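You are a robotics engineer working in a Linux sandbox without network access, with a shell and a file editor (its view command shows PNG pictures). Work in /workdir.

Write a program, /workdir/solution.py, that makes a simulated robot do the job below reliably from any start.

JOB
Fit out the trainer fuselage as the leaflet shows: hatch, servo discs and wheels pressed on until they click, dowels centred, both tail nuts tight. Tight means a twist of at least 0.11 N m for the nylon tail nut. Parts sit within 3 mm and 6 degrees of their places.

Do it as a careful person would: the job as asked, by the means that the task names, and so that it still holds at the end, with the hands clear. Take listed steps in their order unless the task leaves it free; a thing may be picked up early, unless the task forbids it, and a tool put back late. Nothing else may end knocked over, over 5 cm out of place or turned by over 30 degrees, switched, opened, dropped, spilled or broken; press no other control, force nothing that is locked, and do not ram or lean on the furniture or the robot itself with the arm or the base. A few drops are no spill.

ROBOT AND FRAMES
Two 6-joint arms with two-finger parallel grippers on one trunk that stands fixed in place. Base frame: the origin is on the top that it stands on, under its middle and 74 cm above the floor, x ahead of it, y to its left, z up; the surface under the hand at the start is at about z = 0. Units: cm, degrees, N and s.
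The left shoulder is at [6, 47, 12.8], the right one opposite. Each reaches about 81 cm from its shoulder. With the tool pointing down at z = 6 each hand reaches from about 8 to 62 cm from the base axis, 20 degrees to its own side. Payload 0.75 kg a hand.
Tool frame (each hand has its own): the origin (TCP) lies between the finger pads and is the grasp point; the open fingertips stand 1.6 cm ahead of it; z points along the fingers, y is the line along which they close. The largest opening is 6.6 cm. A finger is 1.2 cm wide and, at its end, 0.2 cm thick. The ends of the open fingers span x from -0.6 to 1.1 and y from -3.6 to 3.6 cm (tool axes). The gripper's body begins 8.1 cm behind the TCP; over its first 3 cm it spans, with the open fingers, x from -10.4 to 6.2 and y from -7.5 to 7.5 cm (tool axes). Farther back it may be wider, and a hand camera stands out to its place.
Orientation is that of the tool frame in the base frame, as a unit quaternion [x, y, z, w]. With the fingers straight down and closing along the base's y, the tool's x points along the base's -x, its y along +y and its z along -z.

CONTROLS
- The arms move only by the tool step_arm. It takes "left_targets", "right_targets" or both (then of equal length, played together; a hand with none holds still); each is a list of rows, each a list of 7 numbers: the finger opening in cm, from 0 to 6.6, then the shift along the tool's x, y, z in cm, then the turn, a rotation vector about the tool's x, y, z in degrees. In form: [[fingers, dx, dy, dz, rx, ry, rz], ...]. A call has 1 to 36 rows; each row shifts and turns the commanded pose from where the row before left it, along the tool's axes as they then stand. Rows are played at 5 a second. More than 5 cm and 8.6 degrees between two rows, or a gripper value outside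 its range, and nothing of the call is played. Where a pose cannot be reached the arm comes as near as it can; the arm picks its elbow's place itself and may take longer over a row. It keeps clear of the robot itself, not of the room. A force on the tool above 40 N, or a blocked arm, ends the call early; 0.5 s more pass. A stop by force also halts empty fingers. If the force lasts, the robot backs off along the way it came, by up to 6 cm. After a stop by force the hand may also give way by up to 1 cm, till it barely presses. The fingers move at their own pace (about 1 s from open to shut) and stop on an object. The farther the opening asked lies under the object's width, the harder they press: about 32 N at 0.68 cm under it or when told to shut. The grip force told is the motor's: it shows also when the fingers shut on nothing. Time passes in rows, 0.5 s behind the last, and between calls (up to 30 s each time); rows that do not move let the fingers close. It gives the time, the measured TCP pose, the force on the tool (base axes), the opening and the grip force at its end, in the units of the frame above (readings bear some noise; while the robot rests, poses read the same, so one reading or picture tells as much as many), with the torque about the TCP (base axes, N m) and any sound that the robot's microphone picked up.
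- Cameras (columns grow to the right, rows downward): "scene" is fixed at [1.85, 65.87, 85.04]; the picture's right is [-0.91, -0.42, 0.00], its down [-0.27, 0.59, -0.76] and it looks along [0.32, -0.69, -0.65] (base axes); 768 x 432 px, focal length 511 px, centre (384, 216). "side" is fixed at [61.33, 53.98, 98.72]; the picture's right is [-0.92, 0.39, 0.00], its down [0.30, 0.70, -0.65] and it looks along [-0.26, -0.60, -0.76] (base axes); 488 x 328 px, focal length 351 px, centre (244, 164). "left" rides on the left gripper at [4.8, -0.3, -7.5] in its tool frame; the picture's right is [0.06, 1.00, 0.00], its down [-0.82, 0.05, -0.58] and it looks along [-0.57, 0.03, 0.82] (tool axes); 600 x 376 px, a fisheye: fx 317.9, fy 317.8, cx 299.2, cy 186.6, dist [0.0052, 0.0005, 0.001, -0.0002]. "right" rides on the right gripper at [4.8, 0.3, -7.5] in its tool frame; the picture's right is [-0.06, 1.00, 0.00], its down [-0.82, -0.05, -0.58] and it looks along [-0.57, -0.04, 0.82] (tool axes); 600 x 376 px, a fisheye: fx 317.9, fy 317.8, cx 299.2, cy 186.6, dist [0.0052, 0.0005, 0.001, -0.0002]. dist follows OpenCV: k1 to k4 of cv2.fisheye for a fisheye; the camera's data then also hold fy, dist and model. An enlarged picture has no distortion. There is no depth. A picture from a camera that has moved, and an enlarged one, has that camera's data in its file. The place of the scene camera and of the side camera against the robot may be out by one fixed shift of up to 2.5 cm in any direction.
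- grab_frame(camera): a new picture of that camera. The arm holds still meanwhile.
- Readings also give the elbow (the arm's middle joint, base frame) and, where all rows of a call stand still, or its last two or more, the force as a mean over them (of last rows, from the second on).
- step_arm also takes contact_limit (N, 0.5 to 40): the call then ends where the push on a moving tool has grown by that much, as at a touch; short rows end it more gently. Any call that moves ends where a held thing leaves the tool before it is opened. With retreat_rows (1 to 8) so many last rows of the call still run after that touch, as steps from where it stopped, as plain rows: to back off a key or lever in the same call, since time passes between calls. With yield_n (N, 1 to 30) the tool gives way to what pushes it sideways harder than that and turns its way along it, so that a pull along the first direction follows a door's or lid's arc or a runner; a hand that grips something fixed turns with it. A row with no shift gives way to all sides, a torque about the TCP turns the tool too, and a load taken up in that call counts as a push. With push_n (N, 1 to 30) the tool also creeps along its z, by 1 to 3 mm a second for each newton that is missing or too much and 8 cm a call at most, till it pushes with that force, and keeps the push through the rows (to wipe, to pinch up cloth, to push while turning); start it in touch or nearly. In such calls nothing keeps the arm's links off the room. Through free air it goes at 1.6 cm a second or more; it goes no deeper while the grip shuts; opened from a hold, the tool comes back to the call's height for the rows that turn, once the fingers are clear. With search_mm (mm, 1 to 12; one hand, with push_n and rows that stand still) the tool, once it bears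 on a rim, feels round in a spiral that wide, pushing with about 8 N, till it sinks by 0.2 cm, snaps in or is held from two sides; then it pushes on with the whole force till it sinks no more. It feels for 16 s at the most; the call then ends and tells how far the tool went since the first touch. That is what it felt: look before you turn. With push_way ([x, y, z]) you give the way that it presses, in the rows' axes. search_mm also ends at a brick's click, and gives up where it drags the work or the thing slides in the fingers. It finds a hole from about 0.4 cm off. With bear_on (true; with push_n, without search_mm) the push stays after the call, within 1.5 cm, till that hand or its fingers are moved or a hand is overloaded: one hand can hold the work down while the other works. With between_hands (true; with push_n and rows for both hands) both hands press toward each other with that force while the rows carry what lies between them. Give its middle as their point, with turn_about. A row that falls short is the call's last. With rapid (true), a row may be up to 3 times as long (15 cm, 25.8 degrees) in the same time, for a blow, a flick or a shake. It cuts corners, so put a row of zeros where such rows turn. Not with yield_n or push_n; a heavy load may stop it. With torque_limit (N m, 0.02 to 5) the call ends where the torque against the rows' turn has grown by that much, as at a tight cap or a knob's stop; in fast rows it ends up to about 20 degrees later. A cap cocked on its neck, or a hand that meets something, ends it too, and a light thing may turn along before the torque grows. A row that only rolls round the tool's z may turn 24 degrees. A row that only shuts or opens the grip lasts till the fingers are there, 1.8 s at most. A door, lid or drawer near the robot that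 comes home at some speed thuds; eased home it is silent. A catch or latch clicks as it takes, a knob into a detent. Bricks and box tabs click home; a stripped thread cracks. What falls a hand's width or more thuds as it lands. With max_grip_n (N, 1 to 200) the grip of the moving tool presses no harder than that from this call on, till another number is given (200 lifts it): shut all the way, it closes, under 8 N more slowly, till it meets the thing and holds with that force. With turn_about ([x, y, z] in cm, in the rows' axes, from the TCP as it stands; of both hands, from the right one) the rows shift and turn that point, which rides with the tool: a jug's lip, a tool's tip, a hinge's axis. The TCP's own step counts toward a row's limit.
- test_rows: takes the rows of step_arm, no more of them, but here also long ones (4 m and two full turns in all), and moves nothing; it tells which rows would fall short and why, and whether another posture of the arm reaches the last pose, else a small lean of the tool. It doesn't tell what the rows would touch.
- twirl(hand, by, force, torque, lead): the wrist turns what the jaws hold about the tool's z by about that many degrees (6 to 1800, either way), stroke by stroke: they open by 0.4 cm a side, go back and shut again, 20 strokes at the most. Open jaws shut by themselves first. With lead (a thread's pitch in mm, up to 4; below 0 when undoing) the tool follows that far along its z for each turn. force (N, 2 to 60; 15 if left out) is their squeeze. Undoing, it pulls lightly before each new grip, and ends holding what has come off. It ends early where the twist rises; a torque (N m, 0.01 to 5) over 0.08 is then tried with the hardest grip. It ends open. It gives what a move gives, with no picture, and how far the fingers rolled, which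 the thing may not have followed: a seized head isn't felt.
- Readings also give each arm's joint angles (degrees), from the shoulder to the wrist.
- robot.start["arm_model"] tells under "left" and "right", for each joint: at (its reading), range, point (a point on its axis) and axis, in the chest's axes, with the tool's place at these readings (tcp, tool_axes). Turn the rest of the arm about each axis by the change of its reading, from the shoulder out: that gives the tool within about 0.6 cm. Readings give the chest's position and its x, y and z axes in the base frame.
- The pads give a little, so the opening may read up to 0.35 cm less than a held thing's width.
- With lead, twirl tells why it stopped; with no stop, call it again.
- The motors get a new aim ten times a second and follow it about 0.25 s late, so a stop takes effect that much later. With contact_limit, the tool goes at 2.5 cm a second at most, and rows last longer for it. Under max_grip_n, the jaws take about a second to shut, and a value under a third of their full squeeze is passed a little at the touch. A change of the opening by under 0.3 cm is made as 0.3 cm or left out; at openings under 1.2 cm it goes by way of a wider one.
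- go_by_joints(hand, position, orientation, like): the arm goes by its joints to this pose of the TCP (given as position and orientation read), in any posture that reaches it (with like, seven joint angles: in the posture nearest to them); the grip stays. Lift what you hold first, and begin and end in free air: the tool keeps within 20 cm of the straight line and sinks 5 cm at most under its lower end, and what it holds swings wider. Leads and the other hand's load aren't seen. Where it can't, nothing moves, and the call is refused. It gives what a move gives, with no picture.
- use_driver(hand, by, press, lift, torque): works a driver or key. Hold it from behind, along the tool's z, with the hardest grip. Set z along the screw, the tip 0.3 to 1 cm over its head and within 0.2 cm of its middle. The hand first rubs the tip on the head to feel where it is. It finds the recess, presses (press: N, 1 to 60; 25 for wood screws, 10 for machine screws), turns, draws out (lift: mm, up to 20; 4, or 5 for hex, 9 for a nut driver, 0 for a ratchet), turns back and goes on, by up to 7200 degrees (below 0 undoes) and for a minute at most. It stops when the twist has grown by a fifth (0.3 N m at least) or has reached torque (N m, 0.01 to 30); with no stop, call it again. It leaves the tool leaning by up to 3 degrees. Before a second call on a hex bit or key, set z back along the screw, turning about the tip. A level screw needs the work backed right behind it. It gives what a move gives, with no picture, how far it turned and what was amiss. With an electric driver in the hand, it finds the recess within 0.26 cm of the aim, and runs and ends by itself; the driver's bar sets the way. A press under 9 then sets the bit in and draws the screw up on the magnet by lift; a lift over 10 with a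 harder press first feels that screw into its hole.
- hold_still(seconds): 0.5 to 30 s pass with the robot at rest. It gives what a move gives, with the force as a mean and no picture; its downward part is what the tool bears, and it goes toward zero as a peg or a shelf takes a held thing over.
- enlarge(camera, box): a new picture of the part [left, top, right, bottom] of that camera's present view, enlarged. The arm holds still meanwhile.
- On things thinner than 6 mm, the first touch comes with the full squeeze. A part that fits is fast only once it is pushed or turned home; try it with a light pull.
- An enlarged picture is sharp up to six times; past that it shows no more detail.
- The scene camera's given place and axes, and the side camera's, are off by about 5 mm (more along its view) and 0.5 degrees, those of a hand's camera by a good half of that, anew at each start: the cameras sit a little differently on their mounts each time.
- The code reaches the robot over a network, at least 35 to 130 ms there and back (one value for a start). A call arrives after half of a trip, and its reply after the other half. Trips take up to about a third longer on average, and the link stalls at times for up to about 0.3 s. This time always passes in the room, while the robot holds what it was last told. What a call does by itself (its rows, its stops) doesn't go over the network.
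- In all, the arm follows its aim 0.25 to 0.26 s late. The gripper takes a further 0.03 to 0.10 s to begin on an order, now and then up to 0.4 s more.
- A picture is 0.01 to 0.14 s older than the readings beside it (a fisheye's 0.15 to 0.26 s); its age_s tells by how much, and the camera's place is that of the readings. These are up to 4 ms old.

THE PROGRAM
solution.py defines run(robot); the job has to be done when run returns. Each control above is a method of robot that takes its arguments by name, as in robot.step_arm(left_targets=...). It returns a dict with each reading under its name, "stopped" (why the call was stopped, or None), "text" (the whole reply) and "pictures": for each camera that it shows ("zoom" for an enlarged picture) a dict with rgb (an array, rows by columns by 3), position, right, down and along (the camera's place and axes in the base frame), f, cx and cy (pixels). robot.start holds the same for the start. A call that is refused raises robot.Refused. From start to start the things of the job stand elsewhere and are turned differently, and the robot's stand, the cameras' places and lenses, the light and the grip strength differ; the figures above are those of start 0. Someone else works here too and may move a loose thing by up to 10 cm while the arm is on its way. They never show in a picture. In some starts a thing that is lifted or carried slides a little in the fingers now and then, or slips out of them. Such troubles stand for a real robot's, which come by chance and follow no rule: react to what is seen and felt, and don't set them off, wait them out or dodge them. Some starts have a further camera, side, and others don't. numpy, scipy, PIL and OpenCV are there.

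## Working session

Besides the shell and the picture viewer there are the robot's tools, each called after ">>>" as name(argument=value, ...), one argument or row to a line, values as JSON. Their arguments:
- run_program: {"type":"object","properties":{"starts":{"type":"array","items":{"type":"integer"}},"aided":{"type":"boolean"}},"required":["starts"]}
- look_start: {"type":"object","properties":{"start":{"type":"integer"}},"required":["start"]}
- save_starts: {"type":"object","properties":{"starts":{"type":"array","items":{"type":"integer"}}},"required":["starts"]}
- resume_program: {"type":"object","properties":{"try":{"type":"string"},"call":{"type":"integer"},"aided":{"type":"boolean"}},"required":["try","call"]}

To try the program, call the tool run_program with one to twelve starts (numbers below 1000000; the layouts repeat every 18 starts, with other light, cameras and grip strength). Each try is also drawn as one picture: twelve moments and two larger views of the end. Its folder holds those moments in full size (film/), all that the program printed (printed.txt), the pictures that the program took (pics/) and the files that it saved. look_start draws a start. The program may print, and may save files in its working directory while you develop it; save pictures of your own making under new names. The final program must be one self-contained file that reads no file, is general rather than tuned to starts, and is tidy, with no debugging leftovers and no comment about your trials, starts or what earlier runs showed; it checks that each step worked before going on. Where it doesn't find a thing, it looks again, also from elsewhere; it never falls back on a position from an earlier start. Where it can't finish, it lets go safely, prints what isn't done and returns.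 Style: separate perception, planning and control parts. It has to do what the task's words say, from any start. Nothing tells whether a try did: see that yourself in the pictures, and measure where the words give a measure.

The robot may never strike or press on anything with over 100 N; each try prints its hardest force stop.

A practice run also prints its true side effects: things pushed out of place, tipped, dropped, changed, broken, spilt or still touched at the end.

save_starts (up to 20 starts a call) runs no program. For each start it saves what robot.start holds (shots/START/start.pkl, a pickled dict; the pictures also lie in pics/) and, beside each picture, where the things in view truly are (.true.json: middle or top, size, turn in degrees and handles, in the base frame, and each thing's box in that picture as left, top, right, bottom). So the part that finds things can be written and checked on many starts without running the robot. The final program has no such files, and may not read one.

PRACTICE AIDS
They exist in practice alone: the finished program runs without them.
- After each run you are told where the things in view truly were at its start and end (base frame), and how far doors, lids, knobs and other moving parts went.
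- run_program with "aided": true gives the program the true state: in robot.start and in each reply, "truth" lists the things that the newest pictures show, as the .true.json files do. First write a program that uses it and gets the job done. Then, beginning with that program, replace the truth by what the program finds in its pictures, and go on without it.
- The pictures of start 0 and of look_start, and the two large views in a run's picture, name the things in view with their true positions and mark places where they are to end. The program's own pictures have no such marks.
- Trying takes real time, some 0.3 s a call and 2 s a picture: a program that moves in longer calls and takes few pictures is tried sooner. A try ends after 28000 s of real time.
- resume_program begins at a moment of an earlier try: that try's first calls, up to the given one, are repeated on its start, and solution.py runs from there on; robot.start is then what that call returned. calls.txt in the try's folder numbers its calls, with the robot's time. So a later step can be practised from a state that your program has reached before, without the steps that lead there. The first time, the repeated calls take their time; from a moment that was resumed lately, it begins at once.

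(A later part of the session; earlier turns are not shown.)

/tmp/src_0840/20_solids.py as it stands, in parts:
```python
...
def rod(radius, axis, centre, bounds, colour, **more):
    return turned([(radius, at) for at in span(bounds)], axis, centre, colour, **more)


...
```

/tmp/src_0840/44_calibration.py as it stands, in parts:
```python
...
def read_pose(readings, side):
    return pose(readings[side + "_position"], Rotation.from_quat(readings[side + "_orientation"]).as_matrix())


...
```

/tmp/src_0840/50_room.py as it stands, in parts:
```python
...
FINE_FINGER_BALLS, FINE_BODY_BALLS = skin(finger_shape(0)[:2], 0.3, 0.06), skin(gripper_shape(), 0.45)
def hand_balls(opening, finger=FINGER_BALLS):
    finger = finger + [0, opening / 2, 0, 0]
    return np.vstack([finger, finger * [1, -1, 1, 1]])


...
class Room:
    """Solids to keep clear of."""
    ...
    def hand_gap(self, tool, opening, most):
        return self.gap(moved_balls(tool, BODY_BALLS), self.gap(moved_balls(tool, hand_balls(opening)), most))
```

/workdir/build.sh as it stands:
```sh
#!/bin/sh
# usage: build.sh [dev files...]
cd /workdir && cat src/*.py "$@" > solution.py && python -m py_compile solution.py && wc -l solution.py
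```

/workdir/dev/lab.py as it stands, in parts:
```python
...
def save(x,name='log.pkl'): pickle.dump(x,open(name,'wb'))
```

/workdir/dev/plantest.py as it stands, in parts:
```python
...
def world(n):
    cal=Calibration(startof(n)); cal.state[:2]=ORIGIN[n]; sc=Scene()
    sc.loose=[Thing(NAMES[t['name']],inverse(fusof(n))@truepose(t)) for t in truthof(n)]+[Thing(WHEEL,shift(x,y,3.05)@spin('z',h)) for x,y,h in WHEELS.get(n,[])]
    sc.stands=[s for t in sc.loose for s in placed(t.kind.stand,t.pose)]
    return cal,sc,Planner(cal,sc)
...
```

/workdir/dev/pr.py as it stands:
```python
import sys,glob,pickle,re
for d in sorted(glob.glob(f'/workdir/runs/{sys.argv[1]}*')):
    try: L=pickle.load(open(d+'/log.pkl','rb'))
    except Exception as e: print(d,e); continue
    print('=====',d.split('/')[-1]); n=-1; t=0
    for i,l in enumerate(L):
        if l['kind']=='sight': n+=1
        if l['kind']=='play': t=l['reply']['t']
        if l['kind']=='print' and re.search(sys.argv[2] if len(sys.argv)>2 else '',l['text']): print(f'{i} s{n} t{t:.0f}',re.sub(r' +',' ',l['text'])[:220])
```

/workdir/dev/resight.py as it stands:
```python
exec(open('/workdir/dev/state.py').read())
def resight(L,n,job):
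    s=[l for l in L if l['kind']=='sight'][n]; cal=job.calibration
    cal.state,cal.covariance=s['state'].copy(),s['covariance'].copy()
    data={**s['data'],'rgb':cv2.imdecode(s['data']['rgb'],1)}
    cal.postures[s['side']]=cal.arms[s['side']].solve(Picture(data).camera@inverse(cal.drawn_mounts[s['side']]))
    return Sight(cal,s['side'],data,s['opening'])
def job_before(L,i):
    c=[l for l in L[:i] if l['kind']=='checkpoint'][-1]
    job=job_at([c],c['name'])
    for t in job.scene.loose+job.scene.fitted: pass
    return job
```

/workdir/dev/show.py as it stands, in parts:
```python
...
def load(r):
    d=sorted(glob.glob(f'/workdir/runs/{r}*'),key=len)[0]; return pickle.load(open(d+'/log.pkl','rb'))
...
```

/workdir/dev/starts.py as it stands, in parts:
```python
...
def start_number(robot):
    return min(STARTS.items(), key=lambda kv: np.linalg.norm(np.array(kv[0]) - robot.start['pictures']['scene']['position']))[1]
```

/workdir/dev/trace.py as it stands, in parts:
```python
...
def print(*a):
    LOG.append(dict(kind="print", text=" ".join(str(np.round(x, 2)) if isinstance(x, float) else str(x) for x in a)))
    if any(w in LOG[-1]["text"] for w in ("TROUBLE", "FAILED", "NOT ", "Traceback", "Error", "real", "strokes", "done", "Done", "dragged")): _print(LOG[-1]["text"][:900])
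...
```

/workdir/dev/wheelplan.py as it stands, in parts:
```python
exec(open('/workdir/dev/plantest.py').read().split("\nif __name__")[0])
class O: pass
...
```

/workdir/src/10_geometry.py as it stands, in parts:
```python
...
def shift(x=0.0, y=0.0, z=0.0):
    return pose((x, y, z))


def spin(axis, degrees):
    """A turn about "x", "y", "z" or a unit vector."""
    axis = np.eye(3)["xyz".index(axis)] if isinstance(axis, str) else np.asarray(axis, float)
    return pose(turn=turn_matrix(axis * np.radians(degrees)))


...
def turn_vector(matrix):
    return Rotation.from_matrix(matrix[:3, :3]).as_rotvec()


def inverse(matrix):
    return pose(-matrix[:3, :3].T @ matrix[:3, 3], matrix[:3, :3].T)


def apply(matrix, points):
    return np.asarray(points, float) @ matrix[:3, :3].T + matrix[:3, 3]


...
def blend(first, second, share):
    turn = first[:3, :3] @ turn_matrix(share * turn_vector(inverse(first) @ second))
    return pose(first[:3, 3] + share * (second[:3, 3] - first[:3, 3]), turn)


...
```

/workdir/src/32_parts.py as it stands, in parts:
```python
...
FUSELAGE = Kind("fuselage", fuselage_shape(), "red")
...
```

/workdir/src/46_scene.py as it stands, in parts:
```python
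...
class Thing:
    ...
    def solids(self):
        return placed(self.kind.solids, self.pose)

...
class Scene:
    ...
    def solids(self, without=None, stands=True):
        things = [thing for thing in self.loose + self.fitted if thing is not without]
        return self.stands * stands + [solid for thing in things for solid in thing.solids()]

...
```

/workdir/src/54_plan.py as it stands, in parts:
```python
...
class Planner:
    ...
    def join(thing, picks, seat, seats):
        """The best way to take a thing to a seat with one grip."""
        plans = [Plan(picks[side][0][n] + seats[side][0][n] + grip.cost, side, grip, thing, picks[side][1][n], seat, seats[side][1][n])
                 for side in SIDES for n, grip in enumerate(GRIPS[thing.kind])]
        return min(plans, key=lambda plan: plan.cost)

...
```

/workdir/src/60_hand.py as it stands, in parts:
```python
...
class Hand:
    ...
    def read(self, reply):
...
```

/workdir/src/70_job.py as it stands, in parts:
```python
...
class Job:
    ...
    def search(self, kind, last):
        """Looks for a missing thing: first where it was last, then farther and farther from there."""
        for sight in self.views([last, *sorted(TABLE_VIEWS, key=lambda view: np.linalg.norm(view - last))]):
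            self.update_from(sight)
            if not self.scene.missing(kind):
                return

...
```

```bash
cd /workdir; cat dev/plantest.py; cat > /tmp/a.py <<'E'
exec(open('/workdir/dev/common.py').read())
import re
D=[]
for az,name,z,t in pickle.load(open('/workdir/runs/028_start2/probe.pkl','rb')):
    m=re.search(r'row (\d): ([^;]*); short by ([\d.]+) cm and ([\d.]+)',t)
    if m and z<10:
        tilt,yaw,op={"shut55":(55,0,0),"open26":(26,90,6.6),"open0":(0,90,6.6),"open45":(45,90,6.6)}[name]
        D.append((az,name,z,spin('z',az)@shift(6+float(m.group(3)),0,z)@spin('y',180+tilt)@spin('z',yaw),op))
for R,H in ((11.7,7.5),(11.5,8),(11,7)):
    room=Room([rod(R,'z',(0,0),(0,H),'black',sides=12)])
    print(R,H,' '.join(f"{az}/{name}/{z}:{room.hand_gap(T,op,9):.1f}" for az,name,z,T,op in D))
E
python /tmp/a.py
```

```text
exec(open('/workdir/dev/common.py').read())
KN={k.name:k for k in KIT}
WHEELS={6:[(13,18,-12),(21,16,-12)],7:[(12,24,-25),(20,20,-25)],0:[(13,26,22),(21,29,22)],1:[(5,26,23),(13,29,23)],2:[(12,18,37),(19,24,37)],3:[(14,27,-21),(6,30,-21)],4:[(16,26,153),(24,22,153)],5:[(7,28,29),(14,32,29)],9:[(13,20,21),(21,24,21)],10:[(7,30,-4),(15.6,29.4,-4)],11:[(12,15,5),(21,16,5)],13:[(13,18,-12),(21,16,-12)],14:[(14,18,10),(23,19,10)]}
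def world(n):
    cal=Calibration(startof(n)); cal.state[:2]=ORIGIN[n]; sc=Scene()
    sc.loose=[Thing(NAMES[t['name']],inverse(fusof(n))@truepose(t)) for t in truthof(n)]+[Thing(WHEEL,shift(x,y,3.05)@spin('z',h)) for x,y,h in WHEELS.get(n,[])]
    sc.stands=[s for t in sc.loose for s in placed(t.kind.stand,t.pose)]
    return cal,sc,Planner(cal,sc)
def tilt(T): return np.degrees(np.arccos(-T[2,2]))
if __name__=='__main__':
  for n in map(int,sys.argv[1:]):
    cal,sc,pl=world(n); o=[]; t0=time.time(); tr=0
    for seat in SEATS:
        for k in range(3):
            things=[t for t in sc.loose if t.kind is seat.kind]
            if not things: break
            p=pl.choose(things,seat)
            if p is None: o.append(seat.name+" NONE"); break
            T=p.seated@p.grip.tool; t1=time.time()
            try: r=pl.route(p.side,cal.joints(p.side,shift(z=2.5)@p.pick()),cal.joints(p.side,p.seat.before(p.seat.clear)@T),np.vstack([hand_balls(p.grip.width),moved_balls(inverse(p.grip.tool),SKINS[seat.kind])]),p.thing)
            except Trouble: o.append('NOROUTE')
            tr+=time.time()-t1
            o.append(f"{seat.name[:2]}{'' if p.seat is seat else '>'}{p.side[0].upper()}{tilt(T):.0f}:{p.cost:.0f}"); p.thing.pose=p.seated
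            if p.seat is seat: sc.loose.remove(p.thing); sc.fitted.append(p.thing); break
    print(n,ORIGIN[n],' '.join(o),f'{time.time()-t0:.0f}s/{tr:.0f}s',flush=True)
11.7 7.5 -50/shut55/1:-1.5 -50/shut55/3:-0.2 -50/shut55/5:0.0 -50/shut55/7:-0.1 -50/shut55/9:0.5 -50/open26/1:-0.4 -50/open26/3:-0.3 -50/open26/5:0.3 -50/open26/7:0.5 -50/open26/9:1.1 -50/open0/1:-0.1 -50/open0/3:0.0 -50/open0/5:-0.0 -50/open0/7:0.1 -50/open0/9:0.6 -50/open45/1:-0.3 -50/open45/3:0.1 -50/open45/5:0.1 -50/open45/7:0.7 -50/open45/9:-0.1 -27/shut55/3:-0.8 -27/shut55/5:-0.7 -27/shut55/9:0.5 -27/open26/3:-0.4 -27/open26/5:-0.1 -27/open26/9:0.8 -27/open0/3:-0.2 -27/open0/5:0.1 -27/open0/9:0.5 -27/open45/3:0.0 -27/open45/5:0.0 -27/open45/9:-0.1 -70/shut55/3:-0.3 -70/shut55/5:-0.3 -70/shut55/9:0.5 -70/open26/3:-1.2 -70/open26/5:-1.1 -70/open26/9:0.8 -70/open0/3:-0.8 -70/open0/5:-0.6 -70/open0/9:-0.1 -70/open45/3:-1.0 -70/open45/5:-1.0 -70/open45/9:-0.7
11.5 8 -50/shut55/1:-1.5 -50/shut55/3:0.0 -50/shut55/5:0.2 -50/shut55/7:0.1 -50/shut55/9:0.2 -50/open26/1:-0.2 -50/open26/3:-0.1 -50/open26/5:0.4 -50/open26/7:0.5 -50/open26/9:1.0 -50/open0/1:0.1 -50/open0/3:-0.1 -50/open0/5:-0.1 -50/open0/7:0.0 -50/open0/9:0.3 -50/open45/1:-0.1 -50/open45/3:0.3 -50/open45/5:0.3 -50/open45/7:0.3 -50/open45/9:0.1 -27/shut55/3:-0.7 -27/shut55/5:-0.5 -27/shut55/9:-0.0 -27/open26/3:-0.2 -27/open26/5:0.1 -27/open26/9:1.0 -27/open0/3:-0.2 -27/open0/5:0.1 -27/open0/9:0.3 -27/open45/3:0.2 -27/open45/5:0.2 -27/open45/9:0.1 -70/shut55/3:-0.1 -70/shut55/5:-0.1 -70/shut55/9:-0.0 -70/open26/3:-1.0 -70/open26/5:-1.0 -70/open26/9:1.0 -70/open0/3:-0.6 -70/open0/5:-0.6 -70/open0/9:-0.4 -70/open45/3:-0.8 -70/open45/5:-0.8 -70/open45/9:-0.5
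11 7 -50/shut55/1:-1.1 -50/shut55/3:0.5 -50/shut55/5:0.7 -50/shut55/7:0.6 -50/shut55/9:1.0 -50/open26/1:0.3 -50/open26/3:0.4 -50/open26/5:1.0 -50/open26/7:1.0 -50/open26/9:1.8 -50/open0/1:0.6 -50/open0/3:0.6 -50/open0/5:0.5 -50/open0/7:0.7 -50/open0/9:1.2 -50/open45/1:0.4 -50/open45/3:0.8 -50/open45/5:0.8 -50/open45/7:1.2 -50/open45/9:0.6 -27/shut55/3:-0.2 -27/shut55/5:0.0 -27/shut55/9:1.0 -27/open26/3:0.3 -27/open26/5:0.6 -27/open26/9:1.5 -27/open0/3:0.5 -27/open0/5:0.8 -27/open0/9:1.1 -27/open45/3:0.7 -27/open45/5:0.7 -27/open45/9:0.6 -70/shut55/3:0.4 -70/shut55/5:0.4 -70/shut55/9:1.0 -70/open26/3:-0.5 -70/open26/5:-0.5 -70/open26/9:1.5 -70/open0/3:-0.1 -70/open0/5:-0.1 -70/open0/9:0.4 -70/open45/3:-0.3 -70/open45/5:-0.3 -70/open45/9:-0.1
```

```bash
cd /workdir; python dev/pr.py 027_start5 '' | head -60; cat /tmp/t3.py
```

```text
===== 027_start5
51 s11 t102 wheel grip miss [ 0.03 0.11 -0.1 ] width -0.08 tilt 3.67 left 32.6
55 s12 t104 held 0.95 [-0.12 -0.01 0.01 -0.44 0.09 -0. ]
56 s12 t104 lean 0 [2.96 8.78 0.12] 0.46
57 s12 t104 lean 0.5 [ 2.72 5.99 -0.06] 0.5
58 s12 t104 lean 1 [ 2.61 3.25 -0.05] 0.53
59 s12 t104 lean 1.6 [ 0.38 0.32 -0. ] 0.55
60 s12 t104 lean 2.5 [ 1.32 -1.86 -0.16] 0.55
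61 s12 t104 lean 3.8 [ 2.24 -5.32 0.01] 0.55
65 s13 t116 held 0.92 [-0.01 -0. 0.01 -0.06 0.33 -0.06]
67 s13 t116 lean 0 [2.82 8.8 0.04] 0.46
68 s13 t116 lean 0.5 [2.82 6.01 0.14] 0.5
69 s13 t116 lean 1 [ 2.57 3.26 -0.09] 0.53
70 s13 t116 lean 1.6 [1.14 0.38 0.17] 0.55
71 s13 t116 lean 2.5 [ 1.23 -2.05 0.13] 0.55
72 s13 t116 lean 3.8 [ 2.26 -5.48 0.07] 0.55
74 s13 t123 down [ 0. -0.1 -0.08] [-1.8, 1.0, 1.7]
77 s14 t123 held 0.91 [-0. 0.01 -0.01 0.01 0.01 0.01]
81 s15 t123 held 0.9 [-0. 0. 0. -0.17 0.07 -0.02]
85 s16 t123 held 0.91 [ 0. 0. 0. -0.08 0.02 -0.01]
87 s16 t123 right wheel try 0 miss [ 0.12 -0.08 0.34]
89 s16 t137 wiggled [ 0.62 -0.01 0.65]
92 s17 t137 held 0.88 [-0.01 -0. 0.03 0.34 -3.72 0.28]
96 s18 t137 held 0.89 [ 0. -0. -0. 0. -0.02 -0.02]
100 s19 t137 held 0.89 [-0. -0. 0. -0. -0.03 0.03]
102 s19 t137 right wheel try 1 miss [ 0.14 -0.06 0.45]
104 s19 t152 wiggled [ 0.44 -0.02 0.71]
107 s20 t152 held 0.89 [ 0. 0. 0. -0. -0.3 -0.01]
111 s21 t152 held 0.89 [-0. -0. 0. 0.13 0.04 -0.03]
115 s22 t152 held 0.9 [ 0. 0. -0. -0.12 0.01 0.01]
117 s22 t152 right wheel try 2 miss [ 0.02 -0.03 0.43]
119 s22 t168 wiggled [0.42 0.01 0.7 ]
122 s23 t168 held 0.89 [ 0. 0. 0.01 0.24 -1.44 0.12]
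126 s24 t168 held 0.88 [-0. -0. -0. 0.31 0.01 0.01]
128 s24 t168 right wheel try 3 miss [0.03 0.03 0.02]
130 s24 t180 wiggled [0.19 0.7 0.18]
134 s25 t180 held 0.88 [ 0.03 0.01 0.05 -0.38 -19.18 1.78]
138 s25 t185 stuck 1.54 0.04 1.35
141 s25 t190 stuck 1.35 -0.05 1.31
142 s25 t190 right wheel short 1.31 
144 s25 t193 press 0.45 [ 0.31 -1.26 0.16] [19.1, -2.4, -1.1] 
146 s25 t195 press 0.72 [ 0.31 -1.19 0.18] [11.2, 6.6, -3.5] 
148 s25 t197 press stopped 1 stopped in row 6 (left hand): the arm was blocked; the commanded pose is now the measured one [ 0.26 -1.16 0.15] 
151 s25 t202 press 0.45 [ 0.29 -1.16 0.2 ] [4.0, 6.3, -4.7] 
153 s25 t204 press 0.72 [ 0.37 -1.11 0.15] [25.6, 0.3, 0.1] 
155 s25 t206 press stopped 1 stopped in row 6 (left hand): the arm was blocked; the commanded pose is now the measured one [ 0.28 -1.03 0.17] 
162 s26 t212 right wheel seen 0.16 short, aside 1.33 0.83 angle 34.87
167 s27 t216 right wheel seen 0.3 short, aside 1.47 0.07 angle 32.5
172 s28 t218 right wheel seen 0.25 short, aside 1.31 0.68 angle 40.03
173 s28 t218 right wheel TROUBLE it is not where it was put at [ -9.1 -10.71 4.36] from [ 6.41 27.37 3.12]
245 s37 t274 right wheel NOT SEATED
267 s39 t297 wheel grip miss [-0.04 0.06 -0.07] width -0.24 tilt 19.73 left 32.7
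271 s40 t298 held 0.9 [ 0. 0.01 0.12 0.06 1.18 -0.27]
272 s40 t298 lean 0 [10.15 -5.15 3.36] 0.3
273 s40 t298 lean 0.5 [ 8.04 -2.35 2.46] 0.21
274 s40 t298 lean 1 [ 8.16 -5.91 -5.27] 0.15
275 s40 t298 lean 1.6 [ 8.26 -2.75 -0.2 ] 0.0
276 s40 t298 lean 2.5 [ 6.48 -1.42 2.11] -0.04
277 s40 t298 lean 3.8 [0.27 1.3 0.08] -0.13
281 s41 t316 held 0.88 [-0. 0.01 -0.01 0.48 -0.05 0.24]
exec(open('/workdir/dev/resight.py').read())
run,a,b=sys.argv[1],int(sys.argv[2]),int(sys.argv[3])
L=load(run); job=job_before(L,len(L)); last={}
for i,l in enumerate(L):
    if l['kind']=='fit' and a<=l['sight']<=b:
        last[l['name']]=l
        if l['name']=='fuselage' and 'wheel' in last:
            s=resight(L,l['sight'],job); W=inverse(l['pose'])@last['wheel']['pose']; W0=inverse(l['guess'])@last['wheel']['pose']
            m=lambda W:min((apply(W,(0,y,0)) for y in (.845,-.845)),key=lambda p:abs(p[1]))
            print(l['sight'],s.joints.round(1),'mouth',m(W0),'->',m(W),f"q{l['quality']:.2f} s{l['surprise']:.1f}",'axis',W[:3,1],'toolz',(inverse(l['pose'])@inverse(job.calibration.mount(s.side)))[:3,2])
    if l['kind']=='print' and 'try' in l['text'] and last and a<=last['fuselage']['sight']<=b: print('   ',l['text'])
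```

```bash
cd /workdir; python /tmp/t3.py 027_start5 13 25; python dev/show.py 027_start5 73 132 | grep -E "fuselage|^[0-9]+ t" | cut -c1-220; python dev/show.py 027_start5 p 14 16 19 24
```

```text
13 [-30.3  50.9  46.7 -40.   55.  -21.1] mouth [ -9.46 -13.07   8.18] -> [ -9.41 -12.97   8.04] q0.83 s1.5 axis [ 0.06 -0.99  0.08] toolz [-0.69 -0.18 -0.7 ]
14 [-30.4  53.2  49.6 -42.3  54.  -17.9] mouth [ -9.36 -11.86   3.89] -> [ -9.35 -11.89   3.76] q0.64 s3.4 axis [ 0.03 -1.    0.03] toolz [-0.68 -0.13 -0.72]
15 [-30.9  52.8  50.1 -42.1  53.7 -17.9] mouth [ -9.64 -11.58   3.97] -> [ -9.62 -11.54   3.85] q0.54 s4.0 axis [ 0.03 -1.    0.03] toolz [-0.68 -0.13 -0.72]
16 [-30.9  53.   50.  -42.5  54.2 -17.9] mouth [ -9.7  -11.32   3.73] -> [ -9.75 -11.41   3.82] q0.54 s4.7 axis [ 0.03 -1.    0.02] toolz [-0.68 -0.12 -0.72]
    right wheel try 0 miss [ 0.12 -0.08  0.34]
17 [-30.7  53.1  50.  -42.5  54.1 -17.8] mouth [ -9.66 -11.55   3.65] -> [ -9.68 -11.55   3.74] q0.55 s3.5 axis [ 0.07 -0.99  0.07] toolz [-0.68 -0.12 -0.72]
18 [-30.9  52.7  50.5 -42.2  54.1 -17.9] mouth [ -9.66 -11.35   3.73] -> [ -9.64 -11.42   3.75] q0.55 s2.3 axis [ 0.07 -0.99  0.07] toolz [-0.68 -0.12 -0.73]
19 [-30.9  52.1  51.  -42.7  53.  -17.6] mouth [ -9.76 -11.63   4.27] -> [ -9.77 -11.63   4.3 ] q0.59 s2.8 axis [ 0.08 -0.99  0.09] toolz [-0.68 -0.14 -0.72]
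    right wheel try 1 miss [ 0.14 -0.06  0.45]
20 [-30.8  52.8  50.4 -42.7  53.9 -17.2] mouth [ -9.74 -11.48   3.84] -> [ -9.71 -11.46   3.84] q0.60 s3.5 axis [ 0.07 -0.99  0.08] toolz [-0.68 -0.12 -0.72]
21 [-30.8  52.9  50.1 -42.8  54.1 -17.6] mouth [ -9.81 -11.49   3.98] -> [ -9.74 -11.46   3.9 ] q0.61 s3.7 axis [ 0.07 -0.99  0.08] toolz [-0.68 -0.12 -0.72]
22 [-30.8  53.1  49.8 -42.4  54.5 -17.8] mouth [ -9.72 -11.38   3.68] -> [ -9.71 -11.37   3.68] q0.60 s1.5 axis [ 0.07 -0.99  0.08] toolz [-0.68 -0.12 -0.72]
    right wheel try 2 miss [ 0.02 -0.03  0.43]
23 [-30.8  53.1  49.8 -42.5  54.8 -17.7] mouth [ -9.75 -11.3    3.77] -> [ -9.74 -11.33   3.85] q0.60 s3.1 axis [ 0.08 -0.99  0.09] toolz [-0.68 -0.11 -0.72]
24 [-30.8  53.1  50.  -42.7  54.3 -17.6] mouth [ -9.73 -11.44   3.74] -> [ -9.77 -11.45   3.75] q0.60 s2.2 axis [ 0.09 -0.99  0.1 ] toolz [-0.68 -0.12 -0.72]
    right wheel try 3 miss [0.03 0.03 0.02]
25 [-30.5  52.4  49.8 -42.7  58.5 -16.8] mouth [ -9.46 -10.37   4.01] -> [ -9.55 -10.4    3.96] q0.67 s3.6 axis [ 0.23 -0.92  0.33] toolz [-0.68 -0.06 -0.73]
    right wheel try 0 miss [-0.03 -0.25  0.6 ]
    right wheel try 1 miss [ 0.08 -0.26  0.77]
    right wheel try 2 miss [-0.1  -0.29  0.73]
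    right wheel try 3 miss [ 0.06 -0.42  0.75]
    right wheel try 4 miss [ 0.08 -0.43  0.72]
    right wheel try 5 miss [ 0.23 -0.49  0.66]
    right wheel try 6 miss [ 0.26 -0.6   0.66]
    right wheel try 7 miss [ 0.31 -0.69  0.58]
    spot try 0 miss [0.01 0.29 0.06]
    right wheel try 0 miss [ 0.32 -0.16  0.54]
    right wheel try 1 miss [ 0.53 -0.51  0.46]
    right wheel try 2 miss [ 0.6  -0.32  0.52]
    right wheel try 3 miss [ 0.38 -0.26  0.57]
    right wheel try 4 miss [ 0.24 -0.36  0.62]
73 t122.8 l come_near/trace/follow n11  tip [ -9.64 -13.54   3.76] lag [ 0.16  0.69  0.17  0.57 -0.03 -0.42] -++--+ F [-1.8  1.   1.7] o5.31  
78   fit s14 fuselage q0.64 n653 s3.4 d [0.01 0.03 0.14] [-0.17  0.09  0.24]
82   fit s15 fuselage q0.54 n857 s4.0 d [-0.02 -0.04  0.12] [-0.04  0.17  0.03]
86   fit s16 fuselage q0.54 n914 s4.7 d [ 0.05  0.08 -0.1 ] [ 0.13 -0.02 -0.13]
88 t137.2 l wiggle/wiggle/push n11  tip [ -9.52 -11.86   3.94] lag [ 1.86  1.6   0.61  0.46 -0.77 -0.28] --+--+ F [13.6 -5.5 -0.9] o5.31  
93   fit s17 fuselage q0.55 n880 s3.5 d [ 0.02 -0.   -0.08] [-0.06 -0.12  0.03]
97   fit s18 fuselage q0.55 n912 s2.3 d [-0.02  0.06 -0.02] [ 0.09  0.06 -0.09]
101   fit s19 fuselage q0.59 n846 s2.8 d [-0.    0.   -0.03] [-0.01 -0.   -0.2 ]
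103 t152.4 l wiggle/wiggle/push n11  tip [ -9.62 -11.83   4.26] lag [ 1.86  1.55  0.41  0.22 -0.56  0.02] --+--+ F [11.2 -2.9 -0.6] o5.31  
108   fit s20 fuselage q0.60 n912 s3.5 d [-0.05 -0.02  0.  ] [-0.02  0.03 -0.25]
112   fit s21 fuselage q0.61 n911 s3.7 d [-0.07 -0.03  0.08] [-0.01  0.13 -0.03]
116   fit s22 fuselage q0.60 n913 s1.5 d [-0.01 -0.01 -0.  ] [ 0.02 -0.01 -0.1 ]
118 t167.6 l wiggle/wiggle/push n11  tip [ -9.61 -11.81   4.14] lag [ 1.81  1.62  0.58  0.43 -0.7   0.01] --+--+ F [10.1 -1.9 -2.1] o5.31  
123   fit s23 fuselage q0.60 n914 s3.1 d [-0.01  0.03 -0.08] [-0.   -0.04 -0.06]
127   fit s24 fuselage q0.60 n909 s2.2 d [ 0.03  0.01 -0.01] [ 0.1   0.01 -0.06]
129 t179.6 l wiggle/wiggle/push n11  tip [ -9.63 -11.32   3.87] lag [ 1.66  1.63  1.03  0.46 -0.5   0.29] --+--+ F [ 9.8 -2.3 -2.2] o5.31  
```

View /workdir/v/a.png

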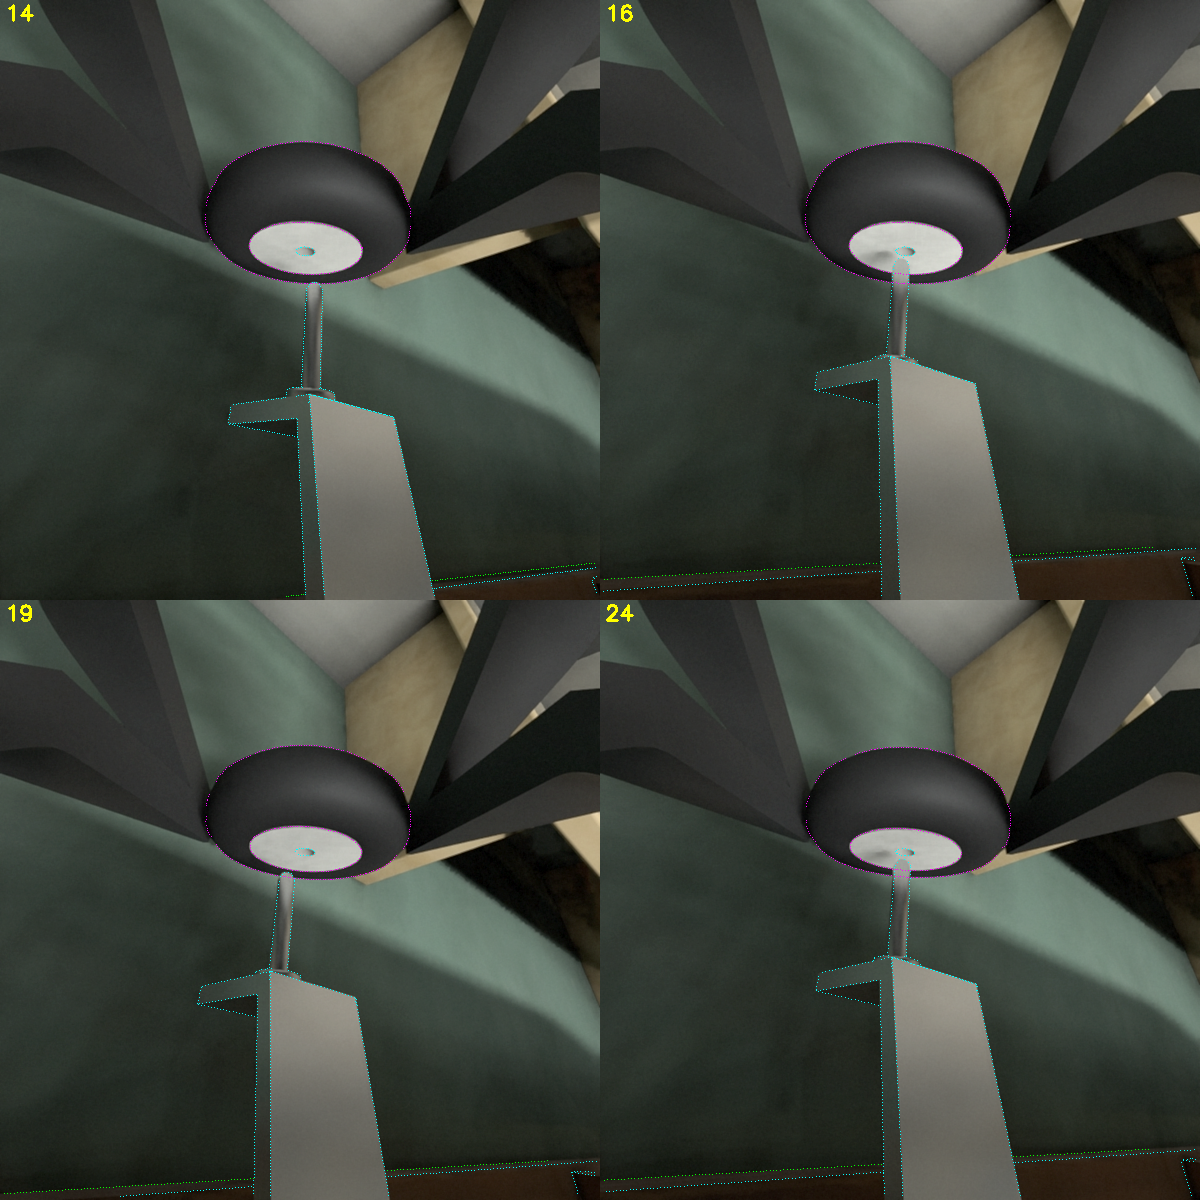

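```bash
cd /workdir; cat > /tmp/a.py <<'E'
exec(open('/workdir/dev/plantest.py').read().split("if __name__")[0])
tiles=[]
for n in range(18):
    cal,sc,pl=world(n); img=np.full((330,330,3),255,np.uint8); S=13
    P=lambda p:np.int32(np.c_[(p[:,0]+22)*S,330-(p[:,1]-2)*S])
    def poly(pts,col,fill=False):
        h=cv2.convexHull(P(pts)); (cv2.fillPoly(img,[h],col) if fill else cv2.polylines(img,[h],True,col,1))
    for s in FUSELAGE.solids: poly(s.points,(150,150,150))
    for s in sc.stands: poly(s.points,(0,0,255),s.points[:,2].max()>1.2)
    for t in sc.loose:
        for s in t.solids(): poly(s.points,(0,160,0))
    poly(np.array([[x,y,0] for x in (-11.1,-7.9) for y in (8.8,12.95)]),(255,0,0)); poly(np.array([[x,y,0] for x in (-12.2,-6.8) for y in (8.8,14.3)]),(255,150,0))
    cv2.putText(img,str(n),(5,20),0,.7,(0,0,0),2); cv2.rectangle(img,(0,0),(329,329),(0,0,0)); tiles.append(img)
    d=sorted((np.linalg.norm(apply(cal.fuselage,t.centre)[:2]-c),t.kind.name,c) for t in sc.loose for c in ((6,47),(6,-47),(0,0)))
    print(n,[(round(a,1),b,c) for a,b,c in d[:2]])
from PIL import Image
Image.fromarray(np.vstack([np.hstack(tiles[i:i+6]) for i in (0,6,12)])).save('/workdir/v/a.png')
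E
python /tmp/a.py
```

```text
0 [(np.float64(13.2), 'tail nut', (6, -47)), (np.float64(20.4), 'servo', (6, -47))]
1 [(np.float64(13.5), 'tail nut', (6, -47)), (np.float64(15.2), 'tail nut', (6, -47))]
2 [(np.float64(13.8), 'wheel', (6, 47)), (np.float64(21.9), 'tail nut', (6, -47))]
3 [(np.float64(12.5), 'tail nut', (6, -47)), (np.float64(16.6), 'wheel', (6, 47))]
4 [(np.float64(19.6), 'servo', (6, -47)), (np.float64(20.5), 'servo', (6, -47))]
5 [(np.float64(18.1), 'tail nut', (6, -47)), (np.float64(19.4), 'tail nut', (6, -47))]
6 [(np.float64(19.0), 'wheel', (6, 47)), (np.float64(19.5), 'battery pack', (0, 0))]
7 [(np.float64(16.3), 'tail nut', (6, -47)), (np.float64(17.6), 'tail nut', (6, -47))]
8 [(np.float64(18.6), 'battery pack', (0, 0)), (np.float64(20.8), 'tail nut', (6, -47))]
9 [(np.float64(15.3), 'tail nut', (6, -47)), (np.float64(16.7), 'hatch', (0, 0))]
10 [(np.float64(14.5), 'tail nut', (6, -47)), (np.float64(20.8), 'wheel', (6, 47))]
11 [(np.float64(14.6), 'tail nut', (6, -47)), (np.float64(20.3), 'servo', (6, -47))]
12 [(np.float64(15.9), 'tail nut', (6, -47)), (np.float64(17.7), 'hatch', (0, 0))]
13 [(np.float64(14.9), 'hatch', (0, 0)), (np.float64(19.0), 'wheel', (6, 47))]
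14 [(np.float64(15.9), 'hatch', (0, 0)), (np.float64(18.7), 'tail nut', (6, -47))]
15 [(np.float64(20.0), 'tail nut', (6, -47)), (np.float64(24.6), 'servo disc', (6, -47))]
16 [(np.float64(18.4), 'battery pack', (0, 0)), (np.float64(19.7), 'tail nut', (6, -47))]
17 [(np.float64(20.7), 'tail nut', (6, -47)), (np.float64(24.2), 'tail nut', (6, -47))]
```

View /workdir/v/a.png

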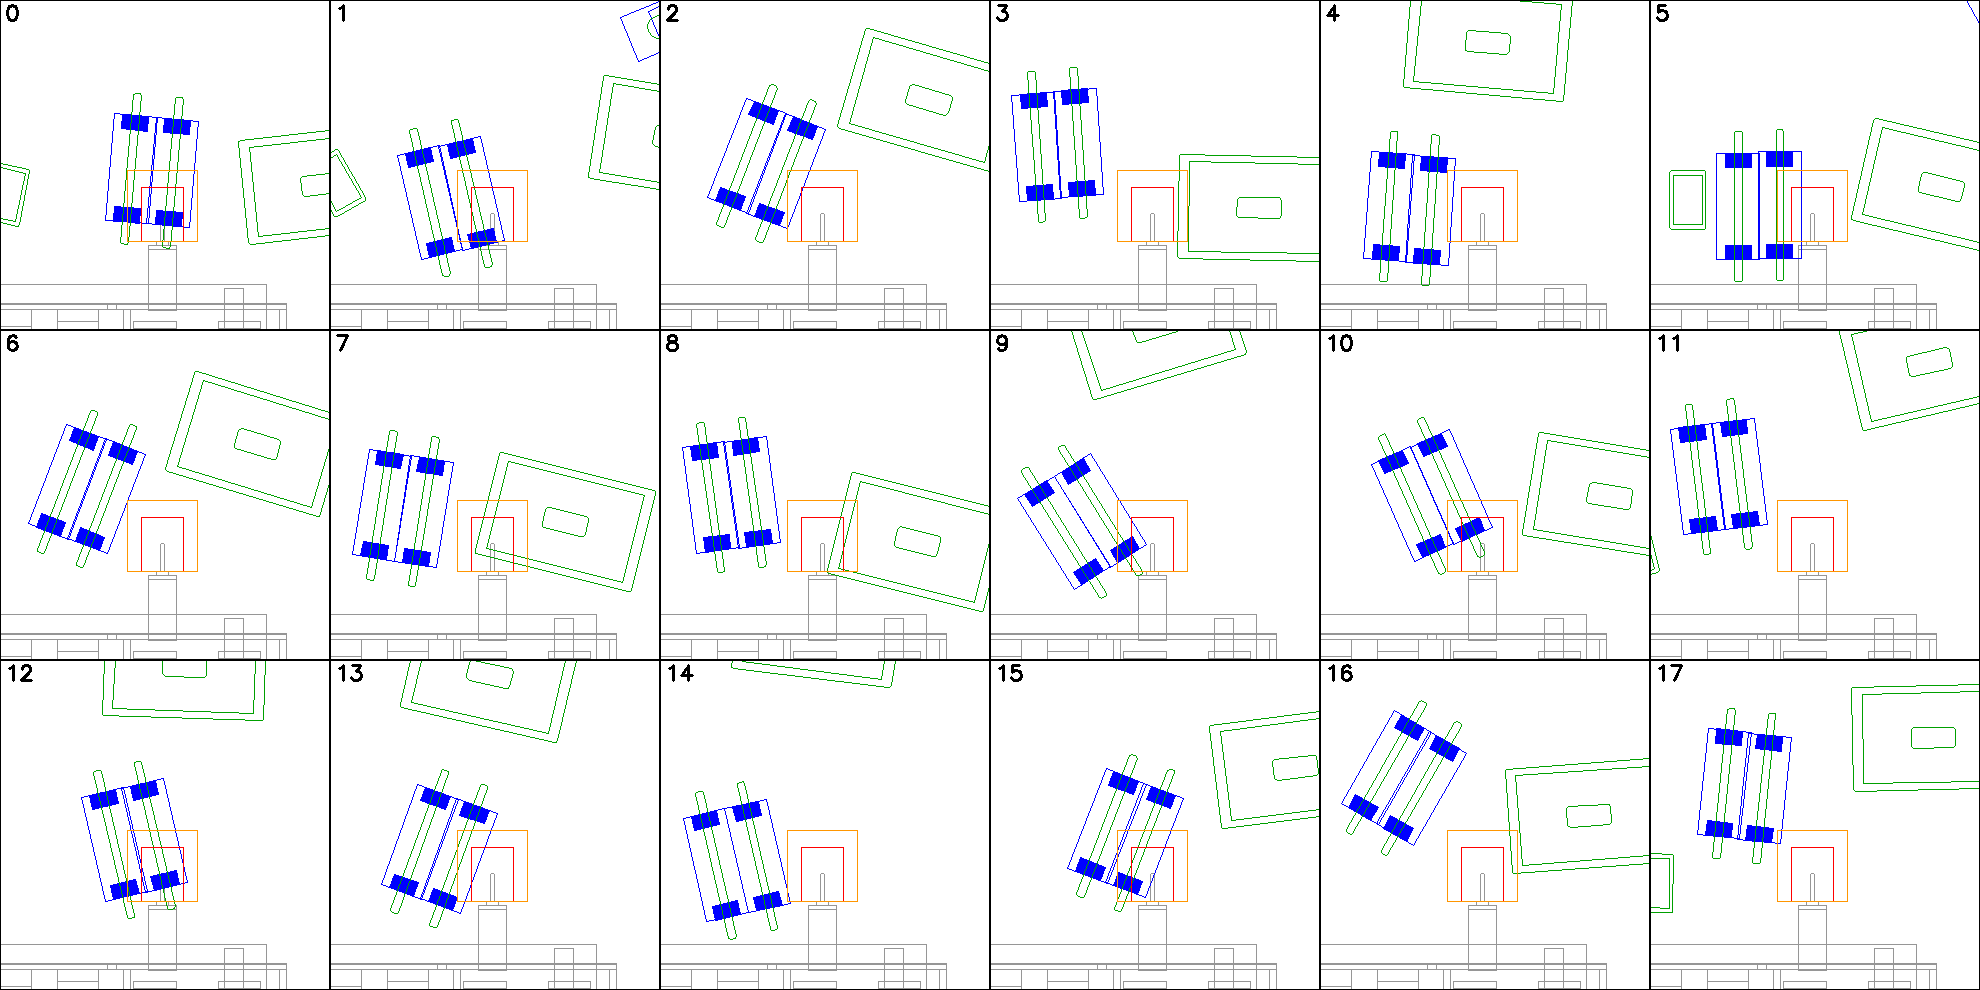

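```bash
cd /workdir; cat > dev/x4.py <<'E'
import re
def experiment(robot):
    out = []; rng = np.random.default_rng(start_number(robot))
    for k in range(260):
        side, centre, azs = [("left", (6, 47), (-110, 10)), ("right", (6, -47), (-10, 110)), ("right", (0, 0), (-80, 20))][k % 5 // 2]
        here = read_pose(robot.start, side)
        az, tilt, yaw, opening, z = rng.uniform(*azs), rng.uniform(0, 60), rng.uniform(-120, 120), rng.choice([0, 2.7, 3.4, 6.6]), rng.choice([0.3, 0.3, 1, 2, 4, 7])
        F = shift(*centre) @ spin("z", az)
        R = spin("z", rng.uniform(-30, 30)) @ spin("y", 180 + tilt) @ spin("z", yaw)
        low = apply(R, hand_balls(opening)[:, :3])[:, 2].min()
        def P(r, z): return F @ shift(r, 0, z - low) @ R
        poses = [here, P(24, 14), P(24, z), P(4, z)]
        rows = [[float(opening), *map(float, s[:3, 3]), *map(float, np.degrees(turn_vector(s)))] for s in (inverse(a) @ b for a, b in zip(poses, poses[1:]))]
        try: t = robot.test_rows(**{side + "_targets": rows})["text"]
        except robot.Refused as e: t = "refused " + str(e)
        out.append((side, centre, az, z, opening, P(24, z), P(4, z), t))
    pickle.dump(out, open("probe.pkl", "wb"))
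E
./build.sh dev/trace.py dev/starts.py dev/x4.py
```

```text
2443 solution.py
```

>>> run_program(
  starts=[2,3],
)

```text
start 2: the program ran to its end; ended at 15 s after 260 calls; force stops 0; side effects: none; picture: runs/029_start2/film.png
truly, at the start (base frame, cm): fuel tank middle [33.4, 33.2, 1.9], turned -94.0 degrees; receiver pack middle [21.8, -8.0, 1.4], turned -72.0 degrees; radio receiver middle [29.2, -11.6, 0.9], turned -88.0 degrees; tray servo middle [21.1, -15.1, 2.1], turned -91.0 degrees; tray servo middle [26.7, -32.4, 2.1], turned -85.0 degrees; tray servo middle [21.8, -19.6, 2.1], turned -68.0 degrees; wing dowel middle [24.8, 5.2, 1.9], turned -111.0 degrees; wing dowel middle [23.6, 2.2, 1.9], turned -111.0 degrees; tailplane middle [33.6, -52.2, 2.1], turned -93.0 degrees; tail fin middle [49.5, 24.4, 5.6], turned -80.0 degrees; tank hatch middle [19.3, 16.2, 1.1], turned -106.0 degrees; servo disc middle [30.0, -16.5, 0.5], turned -72.0 degrees; servo disc middle [29.3, -20.9, 0.5], turned -91.0 degrees; servo disc middle [33.7, -31.0, 0.5], turned -97.0 degrees; nylon tail nut middle [15.6, -21.7, 0.6], turned -109.0 degrees; nylon tail nut middle [12.3, -26.0, 0.6], turned -55.0 degrees
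truly, at the end (base frame, cm): fuel tank middle [33.4, 33.2, 1.9], turned -94.0 degrees; receiver pack middle [21.8, -8.0, 1.4], turned -72.0 degrees; radio receiver middle [29.2, -11.6, 0.9], turned -88.0 degrees; tray servo middle [21.1, -15.1, 2.1], turned -91.0 degrees; tray servo middle [26.7, -32.4, 2.1], turned -85.0 degrees; tray servo middle [21.8, -19.6, 2.1], turned -68.0 degrees; wing dowel middle [24.8, 5.2, 1.9], turned -111.0 degrees; wing dowel middle [23.6, 2.2, 1.9], turned -111.0 degrees; tailplane middle [33.6, -52.2, 2.1], turned -93.0 degrees; tail fin middle [49.5, 24.4, 5.6], turned -80.0 degrees; tank hatch middle [19.3, 16.2, 1.1], turned -106.0 degrees; servo disc middle [30.0, -16.5, 0.5], turned -72.0 degrees; servo disc middle [29.3, -20.9, 0.5], turned -91.0 degrees; servo disc middle [33.7, -31.0, 0.5], turned -97.0 degrees; nylon tail nut middle [15.6, -21.7, 0.6], turned -109.0 degrees; nylon tail nut middle [12.3, -26.0, 0.6], turned -55.0 degrees
real 53 cpu 2

start 3: the program ran to its end; ended at 35 s after 260 calls; force stops 0; side effects: none; picture: runs/029_start3/film.png
truly, at the start (base frame, cm): fuel tank middle [21.5, 33.7, 1.9], turned -82.0 degrees; receiver pack middle [22.4, -8.5, 1.4], turned -89.0 degrees; radio receiver middle [29.1, -11.8, 0.9], turned -85.0 degrees; tray servo middle [15.3, -11.1, 2.1], turned -92.0 degrees; tray servo middle [19.1, -23.2, 2.1], turned -103.0 degrees; tray servo middle [21.7, -18.5, 2.1], turned -90.0 degrees; wing dowel middle [22.6, 2.3, 1.9], turned -86.0 degrees; wing dowel middle [22.9, -0.9, 1.9], turned -86.0 degrees; tailplane middle [46.7, -48.3, 2.1], turned -86.0 degrees; tail fin middle [38.2, 37.1, 5.6], turned -56.0 degrees; tank hatch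 middle [27.6, 16.2, 1.1], turned -91.0 degrees; servo disc middle [21.9, -13.0, 0.5], turned -96.0 degrees; servo disc middle [28.9, -17.7, 0.5], turned -86.0 degrees; servo disc middle [28.6, -29.7, 0.5], turned -107.0 degrees; nylon tail nut middle [8.7, -23.3, 0.6], turned -93.0 degrees; nylon tail nut middle [14.5, -37.9, 0.6], turned -118.0 degrees
truly, at the end (base frame, cm): fuel tank middle [21.5, 33.7, 1.9], turned -82.0 degrees; receiver pack middle [22.4, -8.5, 1.4], turned -89.0 degrees; radio receiver middle [29.1, -11.8, 0.9], turned -85.0 degrees; tray servo middle [15.3, -11.1, 2.1], turned -92.0 degrees; tray servo middle [19.1, -23.2, 2.1], turned -103.0 degrees; tray servo middle [21.7, -18.5, 2.1], turned -90.0 degrees; wing dowel middle [22.6, 2.3, 1.9], turned -86.0 degrees; wing dowel middle [22.9, -0.9, 1.9], turned -86.0 degrees; tailplane middle [46.7, -48.3, 2.1], turned -86.0 degrees; tail fin middle [38.2, 37.1, 5.6], turned -56.0 degrees; tank hatch middle [27.6, 16.2, 1.1], turned -91.0 degrees; servo disc middle [21.9, -13.0, 0.5], turned -96.0 degrees; servo disc middle [28.9, -17.7, 0.5], turned -86.0 degrees; servo disc middle [28.6, -29.7, 0.5], turned -107.0 degrees; nylon tail nut middle [8.7, -23.3, 0.6], turned -93.0 degrees; nylon tail nut middle [14.5, -37.9, 0.6], turned -118.0 degrees
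real 63 cpu 2
```

```bash
cd /workdir; cat > /tmp/probe.py <<'E'
exec(open('/workdir/dev/common.py').read())
import re,collections
D=[];C=collections.Counter()
for f in ('029_start2','029_start3'):
  for side,centre,az,z,op,A,B,t in pickle.load(open(f'/workdir/runs/{f}/probe.pkl','rb')):
    m=re.search(r'row (\d): ([^;]*); short by ([\d.]+) cm and ([\d.]+)',t)
    C[(centre,m.group(1),m.group(2)[:50]) if m else (centre,t[:30])]+=1
    if m and m.group(1)=='3' and 'body' in m.group(2) and float(m.group(4))<1:
        T=inverse(shift(*centre))@blend(B,A,float(m.group(3))/20); D.append((centre,az,z,op,T))
E
cat > /tmp/a.py <<'E'
exec(open('/tmp/probe.py').read())
for k,v in C.items(): print(k,v)
from PIL import Image
tiles=[]
for c in ((6,47),(6,-47),(0,0)):
    img=np.full((600,600,3),255,np.uint8); S=22
    for r in (8,10,12,14): cv2.circle(img,(150,300),r*S,(200,200,200))
    for centre,az,z,op,T in D:
        if centre!=c: continue
        p=np.vstack([apply(T,hand_balls(op,FINE_FINGER_BALLS)[:,:3]),apply(T,FINE_BODY_BALLS[:,:3])]); p=p[p[:,2]<7.5]
        if len(p):
            q=p[np.linalg.norm(p[:,:2],axis=1).argmin()]
            cv2.circle(img,(int(150+S*q[0]),int(300-S*q[1])),3,(255,0,0) if q[2]<1.2 else (0,160,0) if q[2]<3.5 else (0,0,255),-1)
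    tiles.append(img)
Image.fromarray(np.hstack(tiles)).save('/workdir/v/a.png')
E
python /tmp/a.py
```

```text
((6, 47), '3', "the arm would meet the robot's body") 197
((6, -47), '3', "the arm would meet the robot's body") 193
((0, 0), '1', 'joint 6 at its end (1 is at the shoulder)') 5
((0, 0), '3', "the arm would meet the robot's body") 73
((6, 47), '1', 'joint 6 at its end (1 is at the shoulder)') 11
((6, -47), '1', 'joint 6 at its end (1 is at the shoulder)') 15
((0, 0), '1', 'the arm would meet the other arm') 10
((0, 0), '3', 'joint 6 at its end (1 is at the shoulder)') 4
((0, 0), 'every row is in reach') 2
((0, 0), '1', 'joint 5 at its end (1 is at the shoulder)') 7
((0, 0), '2', "the arm would meet the robot's body") 2
((0, 0), '2', "the arm can't take that pose from this posture") 1
```

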